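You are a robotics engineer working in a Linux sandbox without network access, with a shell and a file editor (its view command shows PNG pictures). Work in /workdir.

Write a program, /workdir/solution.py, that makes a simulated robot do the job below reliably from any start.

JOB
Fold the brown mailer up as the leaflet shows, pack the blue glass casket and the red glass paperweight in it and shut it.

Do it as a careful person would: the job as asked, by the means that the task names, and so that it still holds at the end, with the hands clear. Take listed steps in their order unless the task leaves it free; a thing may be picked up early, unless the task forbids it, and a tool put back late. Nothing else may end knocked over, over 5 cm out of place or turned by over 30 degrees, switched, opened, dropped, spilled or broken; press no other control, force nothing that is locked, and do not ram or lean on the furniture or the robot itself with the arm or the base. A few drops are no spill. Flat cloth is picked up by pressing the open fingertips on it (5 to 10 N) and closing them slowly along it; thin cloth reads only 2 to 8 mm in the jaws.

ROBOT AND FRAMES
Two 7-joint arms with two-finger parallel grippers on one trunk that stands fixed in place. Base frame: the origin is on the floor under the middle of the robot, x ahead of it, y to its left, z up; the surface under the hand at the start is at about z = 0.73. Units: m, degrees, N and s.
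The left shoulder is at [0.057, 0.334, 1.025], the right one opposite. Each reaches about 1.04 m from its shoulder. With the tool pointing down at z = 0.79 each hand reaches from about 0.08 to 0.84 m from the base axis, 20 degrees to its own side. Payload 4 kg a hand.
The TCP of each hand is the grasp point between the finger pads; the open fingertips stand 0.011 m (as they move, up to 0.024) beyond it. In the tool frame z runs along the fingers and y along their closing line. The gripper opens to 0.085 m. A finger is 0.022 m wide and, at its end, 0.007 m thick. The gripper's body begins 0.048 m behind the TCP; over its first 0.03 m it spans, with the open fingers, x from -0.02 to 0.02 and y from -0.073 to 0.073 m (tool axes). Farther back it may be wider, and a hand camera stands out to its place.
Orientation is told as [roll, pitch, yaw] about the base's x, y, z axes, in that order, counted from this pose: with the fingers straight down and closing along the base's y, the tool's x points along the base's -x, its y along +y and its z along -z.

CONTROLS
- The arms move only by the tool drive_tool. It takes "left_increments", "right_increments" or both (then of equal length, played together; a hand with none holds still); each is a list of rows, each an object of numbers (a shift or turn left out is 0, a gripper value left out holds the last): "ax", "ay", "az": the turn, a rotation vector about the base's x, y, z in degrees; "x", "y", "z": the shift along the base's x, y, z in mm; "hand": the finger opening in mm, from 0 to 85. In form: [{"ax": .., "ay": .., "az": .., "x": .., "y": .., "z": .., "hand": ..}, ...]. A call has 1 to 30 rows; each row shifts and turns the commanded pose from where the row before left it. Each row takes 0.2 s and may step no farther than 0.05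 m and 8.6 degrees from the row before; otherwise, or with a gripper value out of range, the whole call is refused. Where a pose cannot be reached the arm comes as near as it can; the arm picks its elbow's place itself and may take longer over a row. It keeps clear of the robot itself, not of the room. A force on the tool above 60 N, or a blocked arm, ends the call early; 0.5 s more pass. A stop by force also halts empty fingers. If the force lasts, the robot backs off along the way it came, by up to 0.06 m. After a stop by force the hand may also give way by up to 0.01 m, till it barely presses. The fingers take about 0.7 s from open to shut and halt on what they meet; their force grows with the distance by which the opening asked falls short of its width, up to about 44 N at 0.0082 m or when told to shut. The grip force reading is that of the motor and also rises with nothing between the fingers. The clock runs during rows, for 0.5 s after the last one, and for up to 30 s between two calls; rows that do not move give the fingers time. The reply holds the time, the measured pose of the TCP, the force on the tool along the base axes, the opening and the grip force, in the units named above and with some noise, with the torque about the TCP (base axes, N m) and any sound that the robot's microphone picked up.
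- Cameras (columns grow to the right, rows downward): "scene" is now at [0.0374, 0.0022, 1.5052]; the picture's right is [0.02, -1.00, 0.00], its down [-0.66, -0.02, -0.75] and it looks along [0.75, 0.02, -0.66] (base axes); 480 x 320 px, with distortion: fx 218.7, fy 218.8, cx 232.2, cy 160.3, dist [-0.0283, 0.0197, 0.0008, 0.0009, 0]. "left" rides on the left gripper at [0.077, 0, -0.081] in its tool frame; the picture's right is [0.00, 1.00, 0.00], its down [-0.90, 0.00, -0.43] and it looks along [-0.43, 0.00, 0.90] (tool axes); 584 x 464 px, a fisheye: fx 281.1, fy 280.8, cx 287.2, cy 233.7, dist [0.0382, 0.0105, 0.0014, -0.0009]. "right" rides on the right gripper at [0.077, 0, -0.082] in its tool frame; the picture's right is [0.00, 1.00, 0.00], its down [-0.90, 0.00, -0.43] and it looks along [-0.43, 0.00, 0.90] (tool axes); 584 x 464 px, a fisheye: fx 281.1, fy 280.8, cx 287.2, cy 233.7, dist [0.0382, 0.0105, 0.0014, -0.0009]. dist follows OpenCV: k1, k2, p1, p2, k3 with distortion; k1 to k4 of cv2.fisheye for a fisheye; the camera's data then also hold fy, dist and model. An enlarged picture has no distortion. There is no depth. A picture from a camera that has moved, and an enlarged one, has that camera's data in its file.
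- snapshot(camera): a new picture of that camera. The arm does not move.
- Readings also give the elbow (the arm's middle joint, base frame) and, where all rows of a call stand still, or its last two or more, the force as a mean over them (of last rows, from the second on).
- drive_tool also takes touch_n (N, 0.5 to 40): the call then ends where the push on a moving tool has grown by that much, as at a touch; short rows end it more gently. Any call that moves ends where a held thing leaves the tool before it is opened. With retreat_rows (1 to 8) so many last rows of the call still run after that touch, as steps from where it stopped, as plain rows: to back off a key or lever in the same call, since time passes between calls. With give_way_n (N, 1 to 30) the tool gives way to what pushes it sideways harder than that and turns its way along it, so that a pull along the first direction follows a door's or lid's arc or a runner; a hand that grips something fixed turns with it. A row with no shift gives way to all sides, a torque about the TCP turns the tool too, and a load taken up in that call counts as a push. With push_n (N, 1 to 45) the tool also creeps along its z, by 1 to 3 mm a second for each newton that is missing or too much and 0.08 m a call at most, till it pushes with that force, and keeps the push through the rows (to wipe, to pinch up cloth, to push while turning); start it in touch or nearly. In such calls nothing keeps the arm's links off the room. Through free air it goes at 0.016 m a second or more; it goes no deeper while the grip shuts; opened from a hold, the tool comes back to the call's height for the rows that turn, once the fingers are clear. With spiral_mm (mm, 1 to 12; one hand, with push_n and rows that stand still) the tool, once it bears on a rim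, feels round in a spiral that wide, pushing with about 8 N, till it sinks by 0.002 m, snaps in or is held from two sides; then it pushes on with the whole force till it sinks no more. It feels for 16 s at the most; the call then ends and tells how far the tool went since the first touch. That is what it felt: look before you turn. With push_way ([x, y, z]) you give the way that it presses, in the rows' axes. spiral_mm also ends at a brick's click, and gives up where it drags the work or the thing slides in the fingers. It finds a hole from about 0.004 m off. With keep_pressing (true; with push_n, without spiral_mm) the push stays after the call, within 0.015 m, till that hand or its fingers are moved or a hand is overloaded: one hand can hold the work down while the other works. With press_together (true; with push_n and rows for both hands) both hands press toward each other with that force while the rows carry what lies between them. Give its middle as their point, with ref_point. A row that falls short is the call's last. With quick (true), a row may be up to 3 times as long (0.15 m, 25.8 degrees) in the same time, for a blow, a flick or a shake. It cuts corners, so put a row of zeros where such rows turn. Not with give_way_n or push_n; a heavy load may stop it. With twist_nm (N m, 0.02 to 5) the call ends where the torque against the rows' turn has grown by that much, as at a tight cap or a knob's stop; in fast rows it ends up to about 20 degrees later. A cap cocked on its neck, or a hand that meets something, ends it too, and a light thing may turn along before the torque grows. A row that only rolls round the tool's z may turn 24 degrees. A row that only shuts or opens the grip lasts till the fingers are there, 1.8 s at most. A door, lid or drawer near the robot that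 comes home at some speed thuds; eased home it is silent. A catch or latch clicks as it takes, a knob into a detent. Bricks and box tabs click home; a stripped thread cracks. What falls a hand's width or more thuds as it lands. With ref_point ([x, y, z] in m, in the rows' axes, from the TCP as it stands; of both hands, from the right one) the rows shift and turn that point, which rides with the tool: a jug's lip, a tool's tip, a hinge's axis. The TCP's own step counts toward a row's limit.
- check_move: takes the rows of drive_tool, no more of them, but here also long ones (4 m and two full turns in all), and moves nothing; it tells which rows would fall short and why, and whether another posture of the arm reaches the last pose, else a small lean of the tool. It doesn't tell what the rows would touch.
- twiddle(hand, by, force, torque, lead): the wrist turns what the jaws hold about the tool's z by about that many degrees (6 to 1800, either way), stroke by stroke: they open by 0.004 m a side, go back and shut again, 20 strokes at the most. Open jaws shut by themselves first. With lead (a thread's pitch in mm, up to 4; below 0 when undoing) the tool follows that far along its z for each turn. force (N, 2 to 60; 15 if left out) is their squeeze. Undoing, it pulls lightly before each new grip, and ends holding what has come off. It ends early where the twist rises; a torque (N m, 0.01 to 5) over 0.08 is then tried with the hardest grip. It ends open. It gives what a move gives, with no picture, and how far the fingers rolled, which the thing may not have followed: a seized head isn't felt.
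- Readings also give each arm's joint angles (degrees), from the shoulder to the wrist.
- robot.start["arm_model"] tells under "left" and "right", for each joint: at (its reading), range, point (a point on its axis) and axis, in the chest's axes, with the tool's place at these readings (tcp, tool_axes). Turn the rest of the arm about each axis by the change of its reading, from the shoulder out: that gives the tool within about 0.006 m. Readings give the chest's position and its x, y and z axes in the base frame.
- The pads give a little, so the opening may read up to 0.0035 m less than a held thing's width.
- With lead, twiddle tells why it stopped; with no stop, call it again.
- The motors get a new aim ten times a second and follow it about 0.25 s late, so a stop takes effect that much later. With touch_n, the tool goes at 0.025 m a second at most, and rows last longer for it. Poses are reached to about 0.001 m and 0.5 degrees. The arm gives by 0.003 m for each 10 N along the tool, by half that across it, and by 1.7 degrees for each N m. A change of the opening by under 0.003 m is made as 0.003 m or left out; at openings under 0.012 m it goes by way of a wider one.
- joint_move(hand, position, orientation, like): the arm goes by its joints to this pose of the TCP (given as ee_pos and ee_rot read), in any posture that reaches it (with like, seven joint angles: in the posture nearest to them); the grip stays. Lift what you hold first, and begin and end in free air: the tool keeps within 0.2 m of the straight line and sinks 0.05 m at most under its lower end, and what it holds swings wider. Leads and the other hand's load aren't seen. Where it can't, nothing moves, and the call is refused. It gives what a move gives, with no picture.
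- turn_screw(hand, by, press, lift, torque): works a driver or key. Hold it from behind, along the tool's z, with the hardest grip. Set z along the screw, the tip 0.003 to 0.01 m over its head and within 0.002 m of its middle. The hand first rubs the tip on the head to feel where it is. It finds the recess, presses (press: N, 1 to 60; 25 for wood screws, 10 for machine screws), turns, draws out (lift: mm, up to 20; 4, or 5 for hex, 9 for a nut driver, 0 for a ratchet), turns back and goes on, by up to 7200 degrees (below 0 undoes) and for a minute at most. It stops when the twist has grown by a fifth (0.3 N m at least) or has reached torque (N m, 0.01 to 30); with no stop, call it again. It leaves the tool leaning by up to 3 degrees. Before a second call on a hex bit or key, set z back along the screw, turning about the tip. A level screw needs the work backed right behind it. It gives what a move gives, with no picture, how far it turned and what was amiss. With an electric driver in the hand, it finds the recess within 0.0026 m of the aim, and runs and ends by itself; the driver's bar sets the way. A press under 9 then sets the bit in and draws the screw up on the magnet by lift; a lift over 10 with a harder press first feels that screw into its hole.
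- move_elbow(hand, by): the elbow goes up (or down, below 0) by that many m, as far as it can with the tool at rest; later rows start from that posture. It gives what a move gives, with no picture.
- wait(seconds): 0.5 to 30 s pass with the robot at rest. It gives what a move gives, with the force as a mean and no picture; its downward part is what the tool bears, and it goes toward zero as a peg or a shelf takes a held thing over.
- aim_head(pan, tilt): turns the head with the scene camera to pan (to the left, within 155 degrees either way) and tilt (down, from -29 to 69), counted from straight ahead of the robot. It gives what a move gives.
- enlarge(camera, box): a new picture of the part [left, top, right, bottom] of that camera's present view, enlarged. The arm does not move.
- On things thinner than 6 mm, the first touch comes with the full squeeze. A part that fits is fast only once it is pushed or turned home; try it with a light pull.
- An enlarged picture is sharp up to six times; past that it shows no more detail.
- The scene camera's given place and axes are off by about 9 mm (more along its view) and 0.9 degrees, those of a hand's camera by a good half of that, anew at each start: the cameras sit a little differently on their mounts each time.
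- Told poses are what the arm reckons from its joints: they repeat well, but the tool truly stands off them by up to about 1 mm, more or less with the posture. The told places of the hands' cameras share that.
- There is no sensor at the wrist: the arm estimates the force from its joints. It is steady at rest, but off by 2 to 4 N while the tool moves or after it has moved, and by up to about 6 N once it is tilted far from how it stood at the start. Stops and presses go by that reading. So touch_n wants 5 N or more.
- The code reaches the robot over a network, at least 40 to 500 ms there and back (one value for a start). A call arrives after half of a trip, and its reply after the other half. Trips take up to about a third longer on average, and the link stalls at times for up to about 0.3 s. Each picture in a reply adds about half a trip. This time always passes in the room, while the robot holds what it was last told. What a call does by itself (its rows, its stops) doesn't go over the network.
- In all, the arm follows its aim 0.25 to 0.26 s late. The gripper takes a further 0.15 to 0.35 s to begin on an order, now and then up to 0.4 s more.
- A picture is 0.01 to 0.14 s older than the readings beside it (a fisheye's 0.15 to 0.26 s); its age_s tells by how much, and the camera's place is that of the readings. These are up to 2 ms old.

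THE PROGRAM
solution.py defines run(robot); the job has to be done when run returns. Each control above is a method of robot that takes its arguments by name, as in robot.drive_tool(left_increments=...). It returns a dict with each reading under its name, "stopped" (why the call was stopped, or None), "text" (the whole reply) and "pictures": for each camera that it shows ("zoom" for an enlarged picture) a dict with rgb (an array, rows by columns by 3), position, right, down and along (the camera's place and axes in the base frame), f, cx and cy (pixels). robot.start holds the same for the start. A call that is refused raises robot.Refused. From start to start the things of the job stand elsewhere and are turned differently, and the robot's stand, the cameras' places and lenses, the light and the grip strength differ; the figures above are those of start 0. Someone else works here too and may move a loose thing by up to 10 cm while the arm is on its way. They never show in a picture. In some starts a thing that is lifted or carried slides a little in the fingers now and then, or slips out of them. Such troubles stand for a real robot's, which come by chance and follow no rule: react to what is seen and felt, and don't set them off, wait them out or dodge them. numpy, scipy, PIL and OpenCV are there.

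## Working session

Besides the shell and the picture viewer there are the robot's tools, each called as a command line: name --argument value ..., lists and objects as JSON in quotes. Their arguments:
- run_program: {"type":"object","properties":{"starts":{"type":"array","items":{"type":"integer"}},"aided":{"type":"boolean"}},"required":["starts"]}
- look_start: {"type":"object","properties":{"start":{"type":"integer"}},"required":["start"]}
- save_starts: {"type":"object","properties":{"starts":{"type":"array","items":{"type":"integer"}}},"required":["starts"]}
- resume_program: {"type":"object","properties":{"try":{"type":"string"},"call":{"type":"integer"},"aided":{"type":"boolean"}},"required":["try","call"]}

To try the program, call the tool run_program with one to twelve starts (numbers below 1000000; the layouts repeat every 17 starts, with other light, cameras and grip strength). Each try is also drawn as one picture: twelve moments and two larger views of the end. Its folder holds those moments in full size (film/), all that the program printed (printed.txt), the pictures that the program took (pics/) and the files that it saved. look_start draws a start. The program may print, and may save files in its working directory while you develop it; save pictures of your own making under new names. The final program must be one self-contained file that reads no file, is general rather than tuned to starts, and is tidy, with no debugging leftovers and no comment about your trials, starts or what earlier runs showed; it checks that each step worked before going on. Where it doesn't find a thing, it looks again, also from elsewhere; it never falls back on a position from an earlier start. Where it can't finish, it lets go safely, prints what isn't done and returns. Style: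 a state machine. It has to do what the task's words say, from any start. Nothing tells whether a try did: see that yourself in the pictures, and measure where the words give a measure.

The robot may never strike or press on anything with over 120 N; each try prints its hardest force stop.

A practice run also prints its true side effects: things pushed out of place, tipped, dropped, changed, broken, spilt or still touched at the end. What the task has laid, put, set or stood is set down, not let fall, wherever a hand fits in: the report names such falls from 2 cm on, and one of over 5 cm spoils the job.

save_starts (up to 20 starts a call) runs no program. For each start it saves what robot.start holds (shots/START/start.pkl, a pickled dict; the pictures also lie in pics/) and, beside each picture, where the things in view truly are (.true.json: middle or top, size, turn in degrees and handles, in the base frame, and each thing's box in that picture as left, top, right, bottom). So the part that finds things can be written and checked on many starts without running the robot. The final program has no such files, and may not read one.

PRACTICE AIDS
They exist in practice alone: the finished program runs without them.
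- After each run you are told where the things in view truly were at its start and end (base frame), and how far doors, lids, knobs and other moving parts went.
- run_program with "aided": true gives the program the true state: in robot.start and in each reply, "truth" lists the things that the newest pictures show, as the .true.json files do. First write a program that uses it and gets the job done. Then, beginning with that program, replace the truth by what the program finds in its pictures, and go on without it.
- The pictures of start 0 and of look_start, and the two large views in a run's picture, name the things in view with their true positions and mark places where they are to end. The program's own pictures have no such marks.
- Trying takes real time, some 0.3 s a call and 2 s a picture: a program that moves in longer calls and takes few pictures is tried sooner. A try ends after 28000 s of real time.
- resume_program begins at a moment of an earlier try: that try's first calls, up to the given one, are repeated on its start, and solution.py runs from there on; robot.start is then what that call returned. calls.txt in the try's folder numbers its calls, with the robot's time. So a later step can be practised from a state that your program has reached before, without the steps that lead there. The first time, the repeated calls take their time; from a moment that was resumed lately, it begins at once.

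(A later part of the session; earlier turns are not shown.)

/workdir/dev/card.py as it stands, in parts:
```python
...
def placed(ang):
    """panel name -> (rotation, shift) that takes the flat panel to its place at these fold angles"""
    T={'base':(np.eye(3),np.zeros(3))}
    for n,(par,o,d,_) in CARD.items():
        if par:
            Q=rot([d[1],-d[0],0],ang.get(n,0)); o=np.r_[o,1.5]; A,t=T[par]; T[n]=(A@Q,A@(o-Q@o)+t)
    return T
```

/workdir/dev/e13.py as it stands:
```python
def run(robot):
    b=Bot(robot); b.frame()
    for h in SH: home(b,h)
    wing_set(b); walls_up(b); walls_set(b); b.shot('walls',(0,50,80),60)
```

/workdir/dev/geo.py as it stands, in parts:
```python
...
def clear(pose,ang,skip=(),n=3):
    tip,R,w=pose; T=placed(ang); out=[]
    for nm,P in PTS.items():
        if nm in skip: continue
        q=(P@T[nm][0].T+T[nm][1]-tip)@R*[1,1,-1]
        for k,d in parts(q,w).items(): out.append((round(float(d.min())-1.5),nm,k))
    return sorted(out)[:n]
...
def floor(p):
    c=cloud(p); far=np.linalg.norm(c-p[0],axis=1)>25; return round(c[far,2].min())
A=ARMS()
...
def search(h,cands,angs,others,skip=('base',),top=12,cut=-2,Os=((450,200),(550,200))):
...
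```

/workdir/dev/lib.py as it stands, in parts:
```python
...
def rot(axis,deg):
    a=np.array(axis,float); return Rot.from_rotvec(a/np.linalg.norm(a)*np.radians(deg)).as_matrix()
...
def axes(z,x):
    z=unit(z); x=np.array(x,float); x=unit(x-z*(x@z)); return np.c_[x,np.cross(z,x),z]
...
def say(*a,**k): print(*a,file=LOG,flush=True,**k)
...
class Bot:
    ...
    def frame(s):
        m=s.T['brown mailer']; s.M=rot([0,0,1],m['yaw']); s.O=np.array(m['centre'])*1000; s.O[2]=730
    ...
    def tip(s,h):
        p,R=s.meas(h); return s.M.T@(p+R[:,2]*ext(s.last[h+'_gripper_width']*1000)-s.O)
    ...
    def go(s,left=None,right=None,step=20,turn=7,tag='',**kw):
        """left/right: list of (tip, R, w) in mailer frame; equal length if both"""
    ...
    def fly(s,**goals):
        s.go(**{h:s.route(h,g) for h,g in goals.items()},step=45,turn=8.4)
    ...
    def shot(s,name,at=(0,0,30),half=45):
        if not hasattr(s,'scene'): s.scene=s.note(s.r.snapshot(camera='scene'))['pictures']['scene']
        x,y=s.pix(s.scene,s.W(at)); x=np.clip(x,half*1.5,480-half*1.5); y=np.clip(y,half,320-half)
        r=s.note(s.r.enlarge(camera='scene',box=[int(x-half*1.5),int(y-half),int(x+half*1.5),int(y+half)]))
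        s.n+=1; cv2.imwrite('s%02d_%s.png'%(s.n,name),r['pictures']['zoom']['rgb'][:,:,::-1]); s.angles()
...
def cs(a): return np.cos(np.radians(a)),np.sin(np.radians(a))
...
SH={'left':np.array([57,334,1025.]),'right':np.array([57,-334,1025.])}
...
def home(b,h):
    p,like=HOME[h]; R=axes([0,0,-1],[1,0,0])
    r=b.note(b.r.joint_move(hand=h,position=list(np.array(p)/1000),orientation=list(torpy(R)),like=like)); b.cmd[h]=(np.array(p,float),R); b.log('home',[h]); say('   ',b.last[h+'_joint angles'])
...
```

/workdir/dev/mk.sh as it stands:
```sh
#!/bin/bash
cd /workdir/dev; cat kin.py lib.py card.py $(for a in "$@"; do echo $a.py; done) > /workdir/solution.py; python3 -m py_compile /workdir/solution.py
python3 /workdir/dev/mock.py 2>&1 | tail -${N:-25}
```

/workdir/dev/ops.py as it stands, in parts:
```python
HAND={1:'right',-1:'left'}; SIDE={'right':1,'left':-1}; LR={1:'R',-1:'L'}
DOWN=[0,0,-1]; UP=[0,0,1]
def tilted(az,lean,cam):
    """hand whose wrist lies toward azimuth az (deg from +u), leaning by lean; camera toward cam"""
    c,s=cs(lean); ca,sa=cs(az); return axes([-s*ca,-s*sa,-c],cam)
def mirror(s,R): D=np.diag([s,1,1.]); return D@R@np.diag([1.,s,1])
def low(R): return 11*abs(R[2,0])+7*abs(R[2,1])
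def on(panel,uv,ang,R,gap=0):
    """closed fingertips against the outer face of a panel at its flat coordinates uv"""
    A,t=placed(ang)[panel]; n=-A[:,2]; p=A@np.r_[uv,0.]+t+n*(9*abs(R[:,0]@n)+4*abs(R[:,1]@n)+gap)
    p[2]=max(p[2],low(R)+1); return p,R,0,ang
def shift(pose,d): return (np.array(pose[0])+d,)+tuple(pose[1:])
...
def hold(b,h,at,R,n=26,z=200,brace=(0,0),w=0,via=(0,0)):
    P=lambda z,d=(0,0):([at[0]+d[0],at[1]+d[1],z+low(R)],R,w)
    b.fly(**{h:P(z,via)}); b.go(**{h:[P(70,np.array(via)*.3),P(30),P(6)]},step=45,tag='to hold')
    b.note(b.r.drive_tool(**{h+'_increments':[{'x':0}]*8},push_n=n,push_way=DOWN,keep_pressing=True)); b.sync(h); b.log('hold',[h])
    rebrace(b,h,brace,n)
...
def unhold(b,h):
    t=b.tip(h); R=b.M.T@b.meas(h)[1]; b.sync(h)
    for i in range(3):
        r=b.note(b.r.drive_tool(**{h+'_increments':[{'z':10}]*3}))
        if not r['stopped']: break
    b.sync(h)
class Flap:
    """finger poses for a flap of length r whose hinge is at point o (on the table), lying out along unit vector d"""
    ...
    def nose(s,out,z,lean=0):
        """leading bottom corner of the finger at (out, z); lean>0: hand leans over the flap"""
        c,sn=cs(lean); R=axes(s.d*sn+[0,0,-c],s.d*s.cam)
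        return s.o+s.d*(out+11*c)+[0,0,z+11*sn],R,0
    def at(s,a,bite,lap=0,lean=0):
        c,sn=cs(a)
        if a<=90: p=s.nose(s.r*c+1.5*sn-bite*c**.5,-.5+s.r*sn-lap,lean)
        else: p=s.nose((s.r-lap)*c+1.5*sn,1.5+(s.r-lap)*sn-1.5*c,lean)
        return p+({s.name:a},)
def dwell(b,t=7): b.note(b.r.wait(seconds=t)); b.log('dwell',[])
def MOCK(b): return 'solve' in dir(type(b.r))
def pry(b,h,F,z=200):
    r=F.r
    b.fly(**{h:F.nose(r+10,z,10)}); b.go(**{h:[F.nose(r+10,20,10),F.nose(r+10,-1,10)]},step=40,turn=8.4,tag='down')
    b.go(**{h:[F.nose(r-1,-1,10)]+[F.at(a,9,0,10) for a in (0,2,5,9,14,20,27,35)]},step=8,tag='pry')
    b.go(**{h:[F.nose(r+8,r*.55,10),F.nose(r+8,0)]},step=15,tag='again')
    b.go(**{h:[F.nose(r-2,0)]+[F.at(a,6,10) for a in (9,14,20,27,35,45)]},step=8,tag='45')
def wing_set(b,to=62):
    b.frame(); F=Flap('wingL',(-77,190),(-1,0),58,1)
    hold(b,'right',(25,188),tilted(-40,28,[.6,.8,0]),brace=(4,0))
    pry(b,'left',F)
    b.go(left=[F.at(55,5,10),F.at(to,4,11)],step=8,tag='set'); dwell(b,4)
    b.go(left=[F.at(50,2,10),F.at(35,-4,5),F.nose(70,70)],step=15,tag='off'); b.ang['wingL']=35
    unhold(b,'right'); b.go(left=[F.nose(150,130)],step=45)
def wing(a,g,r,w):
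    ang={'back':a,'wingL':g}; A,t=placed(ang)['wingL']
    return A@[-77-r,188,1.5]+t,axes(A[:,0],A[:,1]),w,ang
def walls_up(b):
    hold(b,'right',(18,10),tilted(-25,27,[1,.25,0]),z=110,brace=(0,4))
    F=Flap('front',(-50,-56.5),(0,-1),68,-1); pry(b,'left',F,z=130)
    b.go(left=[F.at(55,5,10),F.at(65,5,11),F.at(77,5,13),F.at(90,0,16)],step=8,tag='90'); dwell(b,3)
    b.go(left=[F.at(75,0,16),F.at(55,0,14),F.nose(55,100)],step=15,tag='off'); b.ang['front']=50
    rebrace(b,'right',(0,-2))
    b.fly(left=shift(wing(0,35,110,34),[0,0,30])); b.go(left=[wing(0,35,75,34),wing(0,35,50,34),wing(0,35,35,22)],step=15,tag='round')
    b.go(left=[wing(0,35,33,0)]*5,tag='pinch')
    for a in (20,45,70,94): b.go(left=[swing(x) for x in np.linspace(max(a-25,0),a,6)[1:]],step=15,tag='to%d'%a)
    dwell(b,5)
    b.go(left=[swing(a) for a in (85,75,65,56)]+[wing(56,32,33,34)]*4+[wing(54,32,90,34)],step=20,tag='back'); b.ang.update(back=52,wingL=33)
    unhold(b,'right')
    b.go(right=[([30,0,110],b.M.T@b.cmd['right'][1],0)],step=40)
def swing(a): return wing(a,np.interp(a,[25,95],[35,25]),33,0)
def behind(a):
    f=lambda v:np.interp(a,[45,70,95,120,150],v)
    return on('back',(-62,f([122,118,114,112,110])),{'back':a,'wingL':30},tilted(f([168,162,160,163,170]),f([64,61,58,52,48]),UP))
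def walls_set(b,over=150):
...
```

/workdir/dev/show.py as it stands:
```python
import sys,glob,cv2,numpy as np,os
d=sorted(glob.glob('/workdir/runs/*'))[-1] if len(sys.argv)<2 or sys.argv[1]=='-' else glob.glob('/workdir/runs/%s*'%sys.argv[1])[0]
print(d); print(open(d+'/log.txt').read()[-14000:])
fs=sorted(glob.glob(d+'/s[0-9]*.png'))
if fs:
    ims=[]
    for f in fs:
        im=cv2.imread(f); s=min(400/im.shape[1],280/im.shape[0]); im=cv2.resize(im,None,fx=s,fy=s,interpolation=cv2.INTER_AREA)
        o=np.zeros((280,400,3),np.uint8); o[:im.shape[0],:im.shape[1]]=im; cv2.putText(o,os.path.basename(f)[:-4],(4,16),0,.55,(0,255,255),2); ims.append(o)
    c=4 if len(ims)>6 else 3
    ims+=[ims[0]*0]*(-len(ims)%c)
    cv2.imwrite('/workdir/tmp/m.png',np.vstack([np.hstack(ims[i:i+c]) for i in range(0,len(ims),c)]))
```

```bash
cd /workdir/dev; python3 - <<'EOF'
s=open('ops.py').read()
i=s.index("def walls_up(b)"); j=s.index("def swing(a)")
s=s[:i]+"""def back_up(b):
    hold(b,'right',(5,-15),tilted(-45,27,[-.5,-1,0]),z=90,brace=(0,-2))
    b.fly(left=shift(wing(0,35,110,34),[0,0,30])); b.go(left=[wing(0,35,75,34),wing(0,35,50,34),wing(0,35,35,22)],step=15,tag='round')
    b.go(left=[wing(0,35,33,0)]*5,tag='pinch')
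    for a in (20,45,70,96): b.go(left=[swing(x) for x in np.linspace(max(a-25,0),a,6)[1:]],step=15,tag='to%d'%a)
    dwell(b,5)
    b.go(left=[swing(a) for a in (85,75,65,56)]+[wing(56,32,33,34)]*4+[wing(54,32,90,34)],step=20,tag='back'); b.ang.update(back=52,wingL=33)
    b.fly(left=([-230,-60,150],tilted(180,10,[0,1,0]),0))
    unhold(b,'right'); b.go(right=[([60,-20,110],b.M.T@b.cmd['right'][1],0)],step=40)
def front_up(b):
    hold(b,'right',(18,16),tilted(-15,25,[0,1,0]),z=110,brace=(0,4),via=(70,-30))
    F=Flap('front',(-42,-56.5),(0,-1),68,-1); pry(b,'left',F,z=130)
    b.go(left=[F.at(55,5,10),F.at(65,5,11),F.at(77,5,13),F.at(90,0,16)],step=8,tag='90'); dwell(b,2)
    b.go(left=[F.at(75,0,16),F.at(55,0,14),F.nose(55,100),shift(F.nose(55,130),[-170,0,0])],step=25,tag='off'); b.ang['front']=50
    unhold(b,'right'); b.go(right=[([60,0,110],b.M.T@b.cmd['right'][1],0)],step=40)
"""+s[j:]
open('ops.py','w').write(s)
EOF
sed -i 's/walls_up(b);/back_up(b); front_up(b);/' e13.py; ./mk.sh ops e13
```

```text
CLEAR wing_set 45 l:wingL/fing=-6@1
CLEAR wing_set set l:wingL/fing=-4@0
CLEAR front_up 45 l:front/fing=-7@1
CLEAR front_up 90 l:front/fing=-4@0
CLEAR walls_set behind l:bearL/link=-5@4 l:wingL/cam=-1@3 l:wingL/link=-11@4 l:wingL/body=-12@4 l:lid/fing=-8@4 l:wingL/fing=-7@4 l:back/fing=-5@4
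CLEAR walls_set to75 l:wingL/link=-8@0 l:wingL/fing=-7@0 l:lid/fing=-6@0 l:wingL/body=-6@0 l:back/fing=-4@0 l:bearL/link=-3@0 l:wingL/cam=1@0
CLEAR walls_set to95 l:lid/fing=-5@0 l:wingL/fing=-5@0 l:bearL/link=-2@0 l:wingL/link=-2@0
CLEAR walls_set to115 l:bearL/link=-1@0
CLEAR walls_set back l:bearL/link=-2@4 l:lid/fing=-5@4 l:wingL/link=-4@4 l:wingL/fing=-5@4
mock ok 73 calls 146 s
```

```bash
cd /workdir/dev; cat > t1.py <<'EOF'
exec(open('/workdir/dev/geo.py').read())
base={'back':86,'front':86,'wingL':34}
for name,sg,extra in(('bearL',1,{}),('fearL',-1,{'bearL':90})):
 for e in(-5,30,60,90,120,152):
  out=[]
  for az in range(140,235,10):
   for L in(45,55,62):
    p=on(name,(-121,sg*79),{**base,**extra,name:e},tilted(az,L,UP)); c=[x for x in clear(p[:3],p[3],n=8) if not(x[1]==name and x[2]=='fing' and x[0]>-4)][0]
    out.append((c[0],az,L,c[1]+'/'+c[2]))
  print(name,e,' '.join('%d:%d,%d'%o[:3] for o in sorted(out,reverse=True) if o[0]>=4))
EOF
python3 t1.py
```

```text
bearL -5 13:140,62 13:140,55 12:150,62 11:150,55 11:140,45
bearL 30 14:150,45 14:140,45 13:170,55 13:160,55 13:150,55 13:140,55 12:190,62 12:180,62 12:180,55 12:170,62 12:160,62 12:160,45 12:150,62 12:140,62 10:170,45 8:180,45
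bearL 60 14:200,55 14:190,55 14:180,55 14:170,55 14:160,55 14:150,55 14:140,55 13:210,55 13:200,62 13:190,62 13:180,62 13:170,62 13:160,62 13:150,62 13:140,62 11:210,62 4:210,45
bearL 90 14:190,62 13:180,62 12:170,62 12:160,62 12:150,62 12:140,62 9:200,55 8:200,62 7:210,45 5:190,55
bearL 120 
bearL 152 
fearL -5 15:230,55 14:230,62 13:230,45 13:220,62 13:220,55 12:210,62 11:220,45 11:210,55
fearL 30 14:230,45 14:220,45 14:210,45 14:200,45 13:230,55 13:220,55 13:210,55 13:200,55 13:190,55 12:230,62 12:220,62 12:210,62 12:200,62 12:190,62 12:190,45 12:180,62 12:180,55 12:170,62 10:180,45
fearL 60 15:220,45 15:210,45 15:200,45 15:190,45 15:180,45 14:230,55 14:220,55 14:210,55 14:200,55 14:190,55 14:180,55 14:170,55 14:170,45 14:160,55 13:230,62 13:220,62 13:210,62 13:200,62 13:190,62 13:180,62 13:170,62 13:160,62 13:150,62 13:150,55 13:140,62 12:230,45 12:160,45 5:150,45
fearL 90 16:190,45 16:180,45 15:180,55 14:210,62 14:210,55 14:200,62 14:200,55 14:190,62 14:190,55 14:180,62 14:170,62 14:170,55 14:160,62 13:200,45 13:160,55 12:220,62 12:150,62 9:220,55 9:210,45 9:170,45 6:230,62 5:220,45 4:150,55
fearL 120 14:180,62 14:180,55 13:190,62 11:170,62 10:190,55 7:200,62 7:170,55 6:190,45 6:160,62 4:200,55
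fearL 152 6:170,62
```

```bash
cd /workdir/dev; cat > t1.py <<'EOF'
exec(open('/workdir/dev/geo.py').read())
for wl,name,sg,extra in((34,'bearL',1,{}),(10,'bearL',1,{}),(10,'fearL',-1,{'bearL':90}),(10,'fearL',-1,{'bearL':0})):
 base={'back':86,'front':86,'wingL':wl}
 for e in(120,152):
  out=[]
  for az in range(150,245,10):
   for L in(25,35,45,55,64):
    for cn,cam in(('up',UP),('f',[0,-1,0]),('b',[0,1,0]),('uf',[0,-1,1]),('out',[-1,0,0])):
     if cn=='out' and L>35: continue
     p=on(name,(-121,sg*79),{**base,**extra,name:e},tilted(az,L,cam if cn!='out' else [0,0,-1])); c=[x for x in clear(p[:3],p[3],n=8) if not(x[1]==name and x[2]=='fing' and x[0]>-4)][0]
     if floor(p[:3])>8: out.append((c[0],az,L,cn,c[1]+'/'+c[2]))
  print(wl,name,extra,e,' '.join('%d:%d,%d,%s(%s)'%o for o in sorted(out,reverse=True)[:7]))
EOF
python3 t1.py
```

```text
34 bearL {} 120 12:210,55,b(fearL/body) 10:240,35,f(fearL/body) 10:220,45,f(fearL/body) 9:240,35,up(fearL/body) 9:240,35,out(fearL/body) 9:210,55,f(fearL/cam) 8:230,35,up(front/link)
34 bearL {} 152 12:240,35,f(front/cam) 6:240,25,f(wingL/con) 4:200,64,b(wingL/body) 2:240,45,up(fearL/con) 2:240,45,f(fearL/cam) 2:240,35,uf(fearL/link) 2:240,25,uf(wingL/con)
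10 bearL {} 120 16:210,45,f(base/fing) 16:200,55,b(base/fing) 15:200,55,f(fearL/cam) 12:230,35,f(bearL/link) 12:210,55,b(fearL/body) 12:210,35,uf(bearL/link) 11:220,35,f(bearL/link)
10 bearL {} 152 13:230,35,f(bearL/link) 12:240,35,f(front/cam) 11:220,35,f(bearL/link) 10:240,25,f(bearL/link) 9:240,25,out(bearL/link) 8:240,35,up(lid/cam) 8:240,35,out(fearL/cam)
10 fearL {'bearL': 90} 120 15:180,55,f(fearL/link) 15:180,55,b(fearL/link) 14:190,55,uf(base/fing) 14:180,64,up(base/fing) 14:180,55,up(base/fing) 13:190,64,up(base/fing) 12:190,45,uf(fearL/link)
10 fearL {'bearL': 90} 152 9:170,55,f(fearL/link) 7:170,64,up(fearL/link) 7:170,45,uf(fearL/link) 6:180,64,uf(fearL/link) 6:180,64,f(fearL/link) 6:180,64,b(fearL/link) 6:170,64,f(innerL/link)
10 fearL {'bearL': 0} 120 17:170,55,f(base/fing) 15:180,55,f(fearL/link) 15:180,55,b(fearL/link) 15:180,45,uf(base/fing) 15:170,45,uf(base/fing) 15:160,55,f(wingL/con) 14:190,55,uf(base/fing)
10 fearL {'bearL': 0} 152 11:160,55,uf(front/fing) 11:160,45,uf(fearL/link) 10:170,64,uf(front/fing) 9:170,55,uf(fearL/link) 9:170,55,f(fearL/link) 7:170,64,up(fearL/link) 7:170,45,uf(fearL/link)
```

```bash
cd /workdir/dev; python3 - <<'EOF'
s=open('ops.py').read()
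s=s.replace("p=A@np.r_[uv,0.]+t+n*(9*abs(R[:,0]@n)+4*abs(R[:,1]@n)+gap)","p=A@np.r_[uv,0.]+t+n*gap+R[:,:2]@([10,5]*np.tanh(5*n@R[:,:2]))")
s+='''def ear(s,k,e,walls=86):
    """s: side, k: 1 back, -1 front"""
    f=lambda v:np.interp(e,[0,45,90,150],v); name=('bear' if k>0 else 'fear')+LR[s]
    R=mirror(s*-1,tilted(f([158,172,190,204] if k>0 else [200,190,180,174]),f([57,57,60,62] if k>0 else [57]*4),[0,1,0]))
    return on(name,(s*(85+f([36,36,36,38] if k>0 else [36,36,33,36])),k*83),{'back':walls,'front':walls,name:e},R)
def ear_in(b,s,k,over=150):
    h=HAND[s]; p=shift(ear(s,k,-5),[0,k*10,0])[:3]
    b.fly(**{h:shift(p,[s*75,0,75])}); b.go(**{h:[shift(p,[s*55,0,10]),p]},step=30,tag='to ear')
    for e in (45,90,over): b.go(**{h:[ear(s,k,x) for x in np.arange(e-(45 if e<100 else 60),e+1,15)]},step=10,tag='e%d'%e)
    dwell(b,6); b.ang[('bear' if k>0 else 'fear')+LR[s]]=86
    p=shift(ear(s,k,90),[s*18,0,0])[:3]; b.go(**{h:[ear(s,k,x) for x in(135,120,105,90)]+[p,shift(p,[s*75,0,20])]},step=25,tag='off')
'''
open('ops.py','w').write(s)
EOF
cat > t1.py <<'EOF'
exec(open('/workdir/dev/geo.py').read())
for h,s in(('right',1),('left',-1)):
 W=[ear(-s,k,150)[:3] for k in(1,-1)]+[(np.array([-s*70,0,30]),axes(DOWN,[0,1,0]),40),(np.array([-s*60,0,55]),tilted(90+s*90,25,[0,1,0]),52)]
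 C=[]
 for u,v in((35,0),(35,15),(50,5),(50,20)):
  for az in(-90,-60,-35):
   for L in(10,17,25):
    for ca in((-100,-120,-150,20,90,60,120) if s>0 else(-20,-40,180,200,160,90,60,120)):
     R=tilted(az if s>0 else 180-az,L,[*cs(ca),0]); C.append(((u,v,az,L,ca),(np.array([s*u,v,3+low(R)]),R,0)))
 A0={'back':88,'front':88,'wingL':34,'bear'+LR[s]:88,'fear'+LR[s]:88}
 print(h); search(h,C,[A0],W,skip=('base',),top=6)
EOF
time python3 t1.py
```

```text
right
((35, 0, -35, 10, 20), (0, 'front', 'link'), 2) [-110, -105]
((35, 0, -60, 17, 120), (-1, 'front', 'body'), 9) [-40, -28]
((35, 0, -35, 10, -150), (-1, 'fearR', 'link'), 2) [46, 60]
((50, 5, -90, 10, -120), (-1, 'fearR', 'link'), -2) [67, 82]
((50, 20, -90, 10, -120), (-1, 'bearR', 'link'), -2) [69, 84]
((35, 15, -35, 10, -120), (2, 'bearR', 'link'), -3) [74, 89]
left
((35, 0, -35, 10, 180), (1, 'front', 'link'), 4) [-68, -73]
((50, 5, -60, 10, 180), (1, 'front', 'link'), 13) [-71, -74]
((35, 0, -35, 10, 200), (0, 'front', 'link'), 4) [-83, -89]
((35, 15, -60, 10, -40), (0, 'lid', 'link'), 0) [81, 90]
((35, 0, -60, 17, 60), (-1, 'front', 'body'), 10) [18, 19]
((50, 5, -90, 10, 180), (-1, 'front', 'link'), 3) [-82, -83]
real	0m8.361s
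user	0m8.342s
sys	0m0.107s
```

```bash
cd /workdir/dev; cat >> ops.py <<'EOF'
def hold_in(b,s,brace=(0,0)):
    R=tilted(-50,9,[*cs(-100),0]) if s>0 else tilted(-110,6,[*cs(-66),0])
    hold(b,HAND[s],(s*20,6),R,z=130,brace=brace)
def out_of_box(b,h):
    unhold(b,h); R=b.M.T@b.cmd[h][1]; t=b.tip(h); b.go(**{h:[(t-R[:,2]*100,R,0),(t-R[:,2]*100+[SIDE[h]*190,-40,30],R,0)]},step=45,tag='out')
def ears(b):
    for s in(-1,1):
        hold_in(b,-s,brace=(-s*2,0))
        for k in(1,-1): ear_in(b,s,k)
        if s<0: b.fly(left=([-230,-60,150],tilted(180,10,[1,0,0]),0)); out_of_box(b,'right')
EOF
cat > e13.py <<'EOF'
def run(robot):
    b=Bot(robot); b.frame()
    for h in SH: home(b,h)
    wing_set(b); back_up(b); front_up(b); walls_set(b); b.shot('walls',(0,50,80),60)
    ears(b); b.fly(right=([260,-60,170],tilted(0,10,[0,1,0]),0)); out_of_box(b,'left'); b.shot('ears',(0,0,60),50)
EOF
./mk.sh ops e13 | tail -n +10
```

```text
CLEAR ears e150 l:fearL/con=-1@4
CLEAR ears e150 r:fearR/con=-1@4
UNREACH right [0.4 0.  0.8] [  15.   48.  -11.  143. -143.   61.  117.] [('run', 307), ('ears', 301), ('ear_in', 289)]
UNREACH right [0.4 0.  0.8] [  21.   51.   -8.  143. -148.   68.  119.] [('run', 307), ('ears', 301), ('ear_in', 289)]
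mock ok 116 calls 233 s
```

```bash
cd /workdir/dev; sed -i 's/f(\[158,172,190,204\] if k>0 else \[200,190,180,174\])/f([160,172,188,198] if k>0 else [186,182,178,174])/; s/f(\[36,36,36,38\] if k>0 else \[36,36,33,36\])/f([36,36,36,38] if k>0 else [38,36,33,36])/' ops.py; sed -i 's/b.fly(\*\*{h:shift(p,\[s\*75,0,75\])}); b.go(\*\*{h:\[shift(p,\[s\*55,0,10\]),p\]}/b.fly(**{h:shift(p,[s*55,0,70])}); b.go(**{h:[shift(p,[s*45,0,10]),p]}/' ops.py; ./mk.sh ops e13 | tail -n +10
```

```text
mock ok 116 calls 232 s
```

run_program --starts '[5]' --aided true

```text
start 5: the program ran to its end; ended at 323 s after 117 calls; force stops 0; side effects: none; picture: runs/030_start5/film.png
truly, at the start (base frame, m): brown mailer middle [0.465, 0.213, 0.731], turned -93.0 degrees; blue glass casket middle [0.581, -0.246, 0.752], turned -134.0 degrees; brown mailer inside top [0.469, 0.213, 0.733], turned -93.0 degrees; red glass paperweight middle [0.513, -0.166, 0.75], turned 124.0 degrees; brown mailer left back ear middle [0.561, 0.318, 0.731], turned to 0.0 degrees (shut 90.0, open 0.0); brown mailer left wall top middle [0.475, 0.373, 0.731], turned to 0.0 degrees (shut 90.0, open 0.0); brown mailer left lid wing middle [0.65, 0.304, 0.731], turned to 0.0 degrees (shut 90.0, open 0.0); brown mailer left inner wall middle [0.477, 0.409, 0.731], turned to 0.0 degrees (shut 90.0, open 0.0); brown mailer left outer wall middle [0.473, 0.335, 0.731], turned to -0.0 degrees (shut 90.0, open 0.0); brown mailer back wall middle [0.556, 0.208, 0.731], turned to -0.0 degrees (shut 90.0, open 0.0); brown mailer lid middle [0.645, 0.202, 0.731], turned to -0.0 degrees (shut 90.0, open 0.0); brown mailer left front ear middle [0.383, 0.328, 0.731], turned to -0.0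 degrees (shut 90.0, open 0.0); brown mailer tuck flap middle [0.729, 0.197, 0.731], turned to -0.0 degrees (shut 90.0, open 0.0); brown mailer right inner wall middle [0.454, 0.017, 0.731], turned to 0.0 degrees (shut 90.0, open 0.0); order board middle [0.552, -0.212, 0.735], turned -140.0 degrees; brown mailer front wall middle [0.375, 0.218, 0.731], turned to 0.0 degrees (shut 90.0, open 0.0)
truly, at the end (base frame, m): brown mailer middle [0.452, 0.204, 0.731], turned -96.0 degrees; blue glass casket middle [0.581, -0.246, 0.752], turned -134.0 degrees; brown mailer inside top [0.456, 0.204, 0.733], turned -96.0 degrees; red glass paperweight middle [0.513, -0.166, 0.75], turned 124.0 degrees; brown mailer left lid wing middle [0.536, 0.295, 0.854], turned to 32.7 degrees (shut 90.0, open 0.0); brown mailer left inner wall middle [0.471, 0.4, 0.732], turned to -0.0 degrees (shut 90.0, open 0.0); brown mailer left wall top middle [0.468, 0.363, 0.732], turned to -0.0 degrees (shut 90.0, open 0.0); brown mailer left front ear middle [0.422, 0.294, 0.768], turned to 86.7 degrees (shut 90.0, open 0.0); brown mailer left outer wall middle [0.464, 0.326, 0.732], turned to 0.0 degrees (shut 90.0, open 0.0); brown mailer left back ear middle [0.501, 0.287, 0.769], turned to 85.7 degrees (shut 90.0, open 0.0); brown mailer right inner wall middle [0.433, 0.009, 0.732], turned to 0.0 degrees (shut 90.0, open 0.0); brown mailer right wall top middle [0.437, 0.045, 0.732], turned to -0.1 degrees (shut 90.0, open 0.0); brown mailer right lid wing middle [0.529, 0.094, 0.85], turned to 0.2 degrees (shut 90.0, open 0.0); brown mailer right front ear middle [0.405, 0.121, 0.768], turned to 84.6 degrees (shut 90.0, open 0.0); brown mailer right outer wall middle [0.44, 0.082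, 0.732], turned to 0.0 degrees (shut 90.0, open 0.0); brown mailer right back ear middle [0.484, 0.113, 0.769], turned to 84.5 degrees (shut 90.0, open 0.0)
truly, parts that move: brown mailer left back ear turns from 90 (shut) to 0 (open) degrees: 0 at the start, -14.1 to 146.4 on the way, 85.7 at the end; brown mailer left wall top turns from 90 (shut) to 0 (open) degrees: 0 at the start, -0.1 to 0 on the way, -0 at the end; brown mailer left lid wing turns from 90 (shut) to 0 (open) degrees: 0 at the start, 0 to 65.3 on the way, 32.7 at the end; brown mailer left inner wall turns from 90 (shut) to 0 (open) degrees: 0 at the start, 0 to 0 on the way, -0 at the end; brown mailer left outer wall turns from 90 (shut) to 0 (open) degrees: -0 at the start, -0 to 0.3 on the way, 0 at the end; brown mailer back wall turns from 90 (shut) to 0 (open) degrees: -0 at the start, -0 to 142.9 on the way, 75.3 at the end; brown mailer lid turns from 90 (shut) to 0 (open) degrees: -0 at the start, -0 to 3.5 on the way, 0.3 at the end; brown mailer left front ear turns from 90 (shut) to 0 (open) degrees: -0 at the start, -15.7 to 148 on the way, 86.7 at the end
```

```bash
cd /workdir; python3 dev/show.py | sed 's/| r F[^]]*]//; s/| l F[^]]*]//; s/ r[iw][wt]=-\?1\b//g; s/   */ /g' | cut -c1-150 | tail -n +16
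```

```text
to hold t=61 | r tip[ 4.6 -14. 12.1] F[ 0.3 -1.3 2.9] M[ 2.3 -5.9 2. ] -94 0
hold t=63 | r tip[ 2.4 -13. 3.8] F[ 7.8 -5.7 26.7] M[ 0.3 -5. 1. ] -94 0
brace t=65 | r tip[ 2.4 -13. 3.8] F[-2.2 -0.4 24.6] M[ 0.3 -5. 1. ] -94 0
round t=72 | l tip[-105.8 187.5 20.6] F[-1.9 -2.5 1.4] llw=35 M[0. 0. 1.] -94 0
pinch t=74 | l tip[-104.3 188.4 19.9] F[-2.4 -1.7 2.2] llw=35 M[0. 0. 1.] -94 0
to20 t=76 | l tip[-103.8 174.1 62.6] F[-0.5 1.4 -1.9] bw=18 llw=36 lid=3 M[0. 0. 1.] -94 0
to45 t=78 | l tip[-104.4 137.4 106.8] F[-0.7 2. -1.1] bw=44 llw=33 lid=2 M[0. 0. 1.] -94 0
to70 t=79 | l tip[-105.2 87.5 130.4] F[-0.8 3.4 2.4] bw=68 llw=29 lid=4 M[0. 0. 1.] -94 0
to96 t=81 | l tip[-106.4 28.9 131.2] F[-1.6 2.6 3.4] bw=94 llw=26 lid=3 M[0. 0. 1.] -94 0
dwell t=87 bw=94 llw=26 lid=3 M[0. 0. 1.] -94 0
back t=91 | l tip[-153.7 95. 135.5] F[ 0.9 -0.9 -0.2] bw=48 llw=32 M[0. 0. 1.] -94 0
to hold t=105 | r tip[17.5 16.6 10.9] F[-0.1 -1.2 0.4] bw=46 lid=1 M[ 4.2 -2.7 1. ] -93 0
hold t=107 | r tip[15.8 18. 3.5] F[ 8.7 -6.5 26.7] bw=46 lid=1 M[ 3.1 -1.8 1. ] -94 0
brace t=109 | r tip[15.9 18. 3.8] F[-2.5 0.6 25.9] bw=46 lid=1 M[ 3.1 -1.8 1. ] -94 0
down t=114 | l tip[ -41.7 -144.3 1.4] F[-1. 1.8 8.6] bw=46 lid=1 M[0. 0. 1.] -94 0
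pry t=117 | l tip[ -41.4 -115.2 38.9] F[-0.8 -1.2 -1.1] bw=45 fw=2 lid=0 row=1 M[-0.2 3. 1. ] -95 0
again t=119 | l tip[ -41.8 -143. -0.4] F[-2.5 -0.3 3.3] bw=45 fw=2 lid=0 row=1 M[-0.2 3. 1. ] -95 0
45 t=122 | l tip[ -43. -119.4 35.7] F[ -0.4 -12.5 3.4] ERR[-0.9 -7.4 -1.9] bw=45 fw=34 lid=0 row=1 M[-0.3 4. 1. ] -95 0
90 t=124 | l tip[-42.6 -69.7 49.9] F[-1. -4.4 2.7] bw=45 fw=85 lid=0 row=1 M[-0.3 4. 1. ] -96 0
dwell t=127 bw=45 fw=85 lid=0 row=1 M[-0.3 4. 1. ] -96 0
off t=130 | l tip[-212.3 -122.5 128.9] F[ 0.4 -0.1 0.8] bw=45 fw=46 lid=0 row=1 M[-0.3 4. 1. ] -96 0
to hold t=138 | r tip[165.2 -0. 10.9] F[ 0. -1.5 1.2] bw=45 fw=45 M[ 3.1 -1.8 1. ] -96 0
hold t=141 | r tip[164.4 1.1 6.3] F[ 5.6 -4.7 26.6] bw=45 fw=45 M[ 3.1 -1.8 2. ] -96 0
brace t=143 | r tip[164.4 0.4 6.7] F[-2. -4.4 26.7] bw=45 fw=45 M[ 3.1 -1.8 2. ] -96 0
behind t=149 | l tip[-66.5 105.9 40.5] F[-3.8 1.3 0.2] bw=54 lbe=8 llw=32 M[ 0.1 -1. 1. ] -95 0
to75 t=151 | l tip[-65.5 80.7 49.9] F[-0.9 0.1 -0.8] bw=77 lbe=1 llw=32 M[ 0.1 -1. 2. ] -95 0
to95 t=152 | l tip[-63.9 60.3 53. ] F[-2.5 1.8 -0.8] bw=95 lbe=1 llw=32 row=1 M[ 0.1 -1. 2. ] -95 1
to115 t=154 | l tip[-56.5 38.8 56.8] F[-2.5 2.6 -0.9] bw=114 lbe=1 llw=32 lid=1 rbe=-1 row=1 M[ 1.3 -2.9 4. ] -95 1
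to135 t=156 | l tip[-55.1 23.1 47. ] F[-1.7 1.7 1.9] bw=132 llw=32 lid=1 rbe=-1 M[ 1.3 -2.9 1. ] -95 0
to150 t=157 | l tip[-54.5 18.9 40.8] F[ 0.4 5.5 12.3] ERR[-0.1 4. 3.8] bw=139 lbe=-4 llw=32 lid=1 rbe=-4 M[ 1.3 -2.9 1. ] -95 0
dwell t=165 bw=143 lbe=-14 llw=32 lid=1 rbe=-14 M[ 1.3 -2.9 1. ] -95 0
back t=166 | l tip[-65.1 79.7 48.8] F[-2.2 -3. 1. ] bw=82 lbe=-0 llw=32 lid=0 rbe=-0 M[ 1.3 -2.9 2. ] -95 0
off t=169 | l tip[-216.7 24.7 138.7] F[-1.3 -0.7 -0.7] bw=82 fw=45 lbe=-0 llw=32 rbe=-0 M[ 1.3 -2.9 2. ] -95 0
brace t=171 | r tip[161.6 6.1 6.4] F[-2.5 -0.4 25.7] bw=82 fw=45 lbe=-0 llw=32 rbe=-0 M[ 1.3 -2.9 2. ] -95 0
down t=177 | l tip[ 31.3 -130. 40.6] F[-0.6 0.9 1.7] bw=82 fw=45 llw=32 lid=0 rbe=-0 M[0. 0. 2.] -95 0
to90 t=180 | l tip[ 30.4 -68.8 49.4] F[-1.8 -2.9 2.4] bw=82 fw=90 llw=32 lid=0 rbe=-0 M[0. 0. 2.] -95 0
to120 t=181 | l tip[ 30.3 -43.4 43.8] F[-2.9 -3.9 0.9] bw=82 fw=119 llw=32 lid=0 rbe=-0 M[0. 0. 2.] -95 0
to147 t=183 | l tip[ 30.2 -27. 31.8] F[-1.9 -9.2 14.3] ERR[ 0.3 -2.8 3.8] bw=82 fw=140 lbe=-0 lfe=-5 lid=0 rbe=-0 rfe=-5 M[-0.1 1. 1. ] -95 0
dwell t=190 bw=82 fw=144 lbe=-0 lfe=-16 lid=0 rbe=-0 rfe=-16 M[-0.1 1. 1. ] -95 0
off t=194 | l tip[ 29.9 -102.5 88.3] F[-1.1 0.2 -0.3] bw=82 fw=85 lfe=-3 llw=32 lid=0 rbe=-0 rfe=-3 M[-0.1 1. 2. ] -95 0
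up t=197 | l tip[ 29.9 -102.2 197.3] F[-0.8 -0.4 0.3] | r tip[164.3 2. 199.2] F[ 0.1 -2.8 -0.6] bw=81 fw=84 lfe=-3 llw=32 rbe=-0 rfe=-3 M[ 2.1 -0.8 2.
 lfe=-3 llw=32 rbe=-0 rfe=-3 M[ 2.1 -0.8 2. ] -96 0
to hold t=210 | r tip[22.2 6.1 6. ] F[-0.8 -1.6 -0.5] bw=81 fw=84 lbe=-0 lfe=-3 llw=32 rbe=-0 rfe=-3 M[ 2.1 -0.8 2. ] -96 0
hold t=212 | r tip[21.1 7.5 3.2] F[ 9.2 -5.9 25.7] bw=81 fw=84 lbe=-0 lfe=-3 llw=32 rbe=-0 rfe=-3 M[ 1.1 -0.9 1. ] -96 0
brace t=214 | r tip[21.2 7.5 3.3] F[-1.4 0.7 26.2] bw=81 fw=84 lbe=-0 lfe=-3 llw=32 rbe=-0 rfe=-3 M[ 1.1 -0.9 1. ] -96 0
to ear t=219 | l tip[-117.1 82.1 23.4] F[-1. -2.5 -0.3] bw=81 fw=84 lbe=-0 llw=32 rbe=-0 rfe=-3 M[0. 0. 1.] -96 0
e45 t=221 | l tip[-112.4 43. 22.2] F[-2.7 0.6 0.1] bw=93 fw=84 lbe=43 lfe=-3 llw=32 rbe=-0 rfe=-3 M[0. 0. 1.] -96 0
e90 t=224 | l tip[-88.4 26.2 23.9] F[-3.1 -0.4 0.5] bw=91 fw=84 lbe=91 lfe=-3 llw=32 lid=0 rbe=-0 rfe=-3 M[0. 0. 1.] -96 0
e150 t=226 | l tip[-51.4 27.7 22.5] F[-3. -2.6 0.4] bw=78 fw=84 lbe=146 lfe=-3 llw=33 lid=0 rbe=-0 rfe=-3 M[0. 0. 1.] -96 0
dwell t=232 bw=78 fw=84 lbe=146 lfe=-3 llw=33 lid=0 rbe=-0 rfe=-3 M[0. 0. 1.] -96 0
off t=235 | l tip[-181.1 26. 43.9] F[-1. -1.5 0. ] bw=77 fw=84 lbe=86 lfe=-3 llw=33 lid=0 rbe=-0 rfe=-3 M[0. 0. 1.] -96 0
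to ear t=239 | l tip[-120.4 -84.1 23.3] F[-1.8 -1.8 1. ] ERR[ 1.8 -1. -3.6] bw=77 fw=84 lbe=86 lfe=-3 lid=0 rbe=-0 rfe=-3 M[0. 0. 1.] -96 0
e45 t=241 | l tip[-112.9 -44.7 22.2] F[-4.7 -3.3 -0.4] bw=77 fw=92 lbe=86 lfe=42 lid=0 rbe=-0 rfe=-3 M[0. 0. 1.] -96 0
e90 t=243 | l tip[-88.1 -27.6 22.8] F[-2.5 -2.7 0.1] bw=77 fw=90 lbe=86 lfe=90 llw=33 lid=0 rbe=-0 rfe=-3 M[0. 0. 1.] -96 0
e150 t=245 | l tip[-54.7 -29.9 23. ] F[-2.5 -0.1 0. ] bw=77 fw=79 lbe=86 lfe=148 llw=33 lid=0 rbe=-0 rfe=-3 M[0. 0. 1.] -96 0
dwell t=252 bw=77 fw=79 lbe=86 lfe=148 llw=33 rbe=-0 rfe=-3 M[0. 0. 1.] -96 0
off t=254 | l tip[-181.1 -27.7 43.1] F[ 0.6 -1. 0.7] bw=77 fw=78 lbe=86 lfe=87 rbe=-0 rfe=-3 M[0. 0. 1.] -96 0
out t=263 | r tip[226.2 -47.4 142.6] F[-1.2 -0.3 0.3] lbe=86 lfe=87 llw=33 rbe=-0 rfe=-3 M[ 3.3 -2.7 1. ] -96 0
to hold t=266 | l tip[-18.2 5.1 4.6] F[-0. 0.2 2.3] bw=77 fw=78 lbe=86 lfe=87 llw=33 rbe=-0 rfe=-3 M[ 3.3 -2.7 1. ] -96 0
hold t=269 | l tip[-18.8 5.9 2.7] F[-3. -4.5 25.7] bw=77 fw=78 lbe=86 lfe=87 llw=33 rbe=-0 rfe=-3 M[ 3.3 -2.7 1. ] -96 0
brace t=271 | l tip[-18.8 5.8 2.8] F[-2.2 2.3 26.1] bw=77 fw=78 lbe=86 lfe=87 llw=33 rbe=-0 rfe=-3 M[ 3.3 -2.7 1. ] -96 0
to ear t=278 | r tip[117.6 82.6 25. ] F[-0.6 -2.8 -0.8] bw=77 fw=78 lbe=86 lfe=87 llw=33 rbe=-0 M[0. 0. 1.] -96 0
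e45 t=281 | r tip[112.6 45.5 24.2] F[ 1.4 -0.6 -1.5] bw=92 fw=78 lbe=86 lfe=87 rbe=41 rfe=-3 M[0. 0. 1.] -96 0
e90 t=284 | r tip[89. 27.6 25.3] F[ 0.7 -2.3 -0.4] bw=89 fw=78 lbe=86 lfe=87 rbe=89 rfe=-3 M[0. 0. 1.] -96 0
e150 t=286 | r tip[52.8 29.5 24.2] F[ 1. -3. 0.3] bw=76 fw=78 lbe=86 lfe=87 rbe=145 rfe=-3 M[0. 0. 1.] -96 0
dwell t=292 bw=75 fw=78 lbe=86 lfe=87 rbe=144 rfe=-3 M[0. 0. 1.] -96 0
off t=295 | r tip[182.5 28.1 44.7] F[-0. -2.6 0.3] bw=75 fw=78 lbe=86 lfe=87 rbe=85 rfe=-3 M[0. 0. 1.] -96 0
to ear t=300 | r tip[121.8 -82.3 25.5] F[ 0.7 -1.8 0.1] bw=75 fw=78 lbe=86 lfe=87 rbe=85 rfe=-3 M[0. 0. 1.] -96 0
e45 t=302 | r tip[114.1 -42.8 24. ] F[ 1.6 -3.7 -1.4] bw=75 fw=92 lbe=86 lfe=87 rbe=85 rfe=41 M[0. 0. 1.] -96 0
e90 t=304 | r tip[ 89.4 -25.3 25.4] F[ 1.1 -3.8 -1.3] bw=75 fw=90 lbe=86 lfe=87 rbe=85 rfe=88 M[0. 0. 1.] -96 0
e150 t=306 | r tip[ 56. -27.2 24.5] F[ 0.4 -1.1 -0.6] bw=75 fw=81 lbe=86 lfe=87 rbe=84 rfe=146 M[0. 0. 1.] -96 0
dwell t=313 bw=75 fw=79 lbe=86 lfe=87 rbe=84 rfe=145 M[0. 0. 1.] -96 0
off t=316 | r tip[181.7 -25.5 45.1] F[ 0.1 -2.5 0.8] bw=75 fw=79 lbe=86 lfe=87 rbe=84 rfe=85 M[0. 0. 1.] -96 0
out t=323 | l tip[-217.6 -45.1 151.6] F[-0.6 0.4 1.4] lbe=86 lfe=87 llw=33 rbe=84 rfe=85 M[ 0.1 -1. 1. ] -96 0
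 lbe=86 lfe=87 llw=33 rbe=84 rfe=85 M[ 0.1 -1. 1. ] -96 0
```

```bash
cd /workdir/dev
python3 - <<'EOF'
s=open('ops.py').read()
s=s.replace("""    R=tilted(-50,9,[*cs(-100),0]) if s>0 else tilted(-110,6,[*cs(-66),0])
    hold(b,HAND[s],(s*20,6),R,z=130,brace=brace)""","""    hold(b,HAND[s],(s*38,4),mirror(s,tilted(-25,14,[1,0,0])),z=130,brace=brace)""")
s=s.replace("    dwell(b,5)\n    b.go(left=[swing(a) for a in (85,75,65,56)]+[wing(56,32,33,34)]*4+[wing(54,32,90,34)],step=20,tag='back'); b.ang.update(back=52,wingL=33)",
"    dwell(b,3)\n    b.go(left=[wing(96,g,33,0) for g in (10,0,-14)],tag='unbend'); dwell(b,3)\n    b.go(left=[wing(a,g,33,0) for a,g in ((85,-5),(75,5),(65,10),(54,10))]+[wing(54,10,33,34)]*4+[wing(52,10,90,34)],step=20,tag='back'); b.ang.update(back=48,wingL=8)")
s=s.replace("{'back':a,'wingL':30},tilted","{'back':a,'wingL':8},tilted")
s+='''def chain(s,a,t): n=LR[s]; return {'outer'+n:a,'top'+n:t/2,'inner'+n:t/2}
def side_up(b,s):
    h=HAND[s]; n=LR[s]; F=Flap('inner'+n,(s*160,0),(s,0),69,1)
    pry(b,h,F,z=130)
    def at(a,t,lap,L):
        ang=chain(s,a,t); A,o=placed(ang)['inner'+n]; R=mirror(s,rot([1,0,0],8*a/90)@tilted(0,L,[1,0,0])); c,sn=cs(a+t+L*0)
        if a+t+L<=95: e=A@[s*229,0,0]+o; return e+R[:,2]*lap+R[:,0]*9,R,0,ang
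        return on('inner'+n,(s*(229-lap),0),ang,R)
    path=[(5,48,12,0),(15,50,14,0),(27,50,16,0),(40,48,18,3),(52,50,18,8),(65,52,18,12),(78,55,18,16),(91,58,18,20),(91,68,18,20)]
    for k in range(0,9,3): b.go(**{h:[at(*q) for q in path[k:k+3]]},step=10,tag='up%d'%path[k+2][0])
    dwell(b,5)
    back=[at(*q) for q in path[:4:-1]]+[at(45,35,18,12)]; b.go(**{h:back+[shift(back[-1],[s*40,0,30])[:3]]},step=20,tag='off'); b.ang.update(chain(s,52,32))
def straddle(s,a,t,r,L,w=None):
    """inner finger's pad edge on the inner wall, r from its crease; the outer finger on the outer wall unless w is given"""
    n=LR[s]; ang=chain(s,a,t); A,o=placed(ang)['inner'+n]; I=A@[s*(163+r),0,0]+o
    R=rot([0,1,0],s*L)@rot([1,0,0],22)@axes(DOWN,[0,1,0]); y=R[:,1]*np.sign(R[0,1])*s
    if w is None: w=(89.8-s*I[0])/abs(y[0])
    return I+y*w/2+[0,2,4],R,w,ang
def roll(b,s):
    h=HAND[s]; P=lambda a,t,r,L,w=None:straddle(s,a,t,r,L,w)
    p=shift(P(45,28,45,30,64),[s*12,0,0]); b.fly(**{h:shift(p,[s*30,0,20])[:3]})
    b.go(**{h:[p[:3]]+[shift(P(a,t,45,30,64),[s*6,0,0]) for a,t in((55,35),(65,48),(75,60))]+[shift(P(85,75,45,30,64),[s*3,0,2]),P(90,90,45,30,64)]},step=10,tag='over')
    for t,r,L in((105,45,25),(120,45,20),(135,44,15),(148,43,10),(160,42,6),(170,42,3)):
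        p=P(90,t,r,L); b.go(**{h:[p,p]},step=6,tag='t%d'%t)
    p=P(90,180,42,0); b.go(**{h:[(p[0],p[1],0)]*6},step=6,tag='shut'); say('w',b.last[h+'_gripper_width']); dwell(b,2)
    b.go(**{h:[(p[0],p[1],26)]*4+[(p[0]-p[1][:,2]*90,p[1],26)]},step=20,tag='open'); b.ang.update(chain(s,90,180))
'''
open('ops.py','w').write(s)
EOF
cat > e14.py <<'EOF'
def run(robot):
    b=Bot(robot); b.frame()
    if MOCK(b):
        for h in SH: home(b,h)
    b.w={'left':0,'right':0}; b.ang={'back':80,'front':80,'wingL':8,**{k+n:86 for k in('bear','fear') for n in 'LR'}}
    hold_in(b,-1,brace=(-4,0)); side_up(b,1); b.shot('up',(60,0,60),45); roll(b,1)
    b.fly(right=([260,-60,170],tilted(0,10,[0,1,0]),0)); out_of_box(b,'left'); b.shot('rolled',(0,0,60),40)
EOF
./mk.sh ops e14
```

```text
CLEAR side_up 45 r:innerR/fing=-7@1
CLEAR roll t170 r:fearR/link=2@0 r:outerR/link=2@0 r:topR/link=2@0
CLEAR roll shut r:innerR/link=-9@0 r:fearR/fing=-5@0 r:fearR/link=-1@0
CLEAR roll open r:innerR/link=-13@0
mock ok 33 calls 59 s
```

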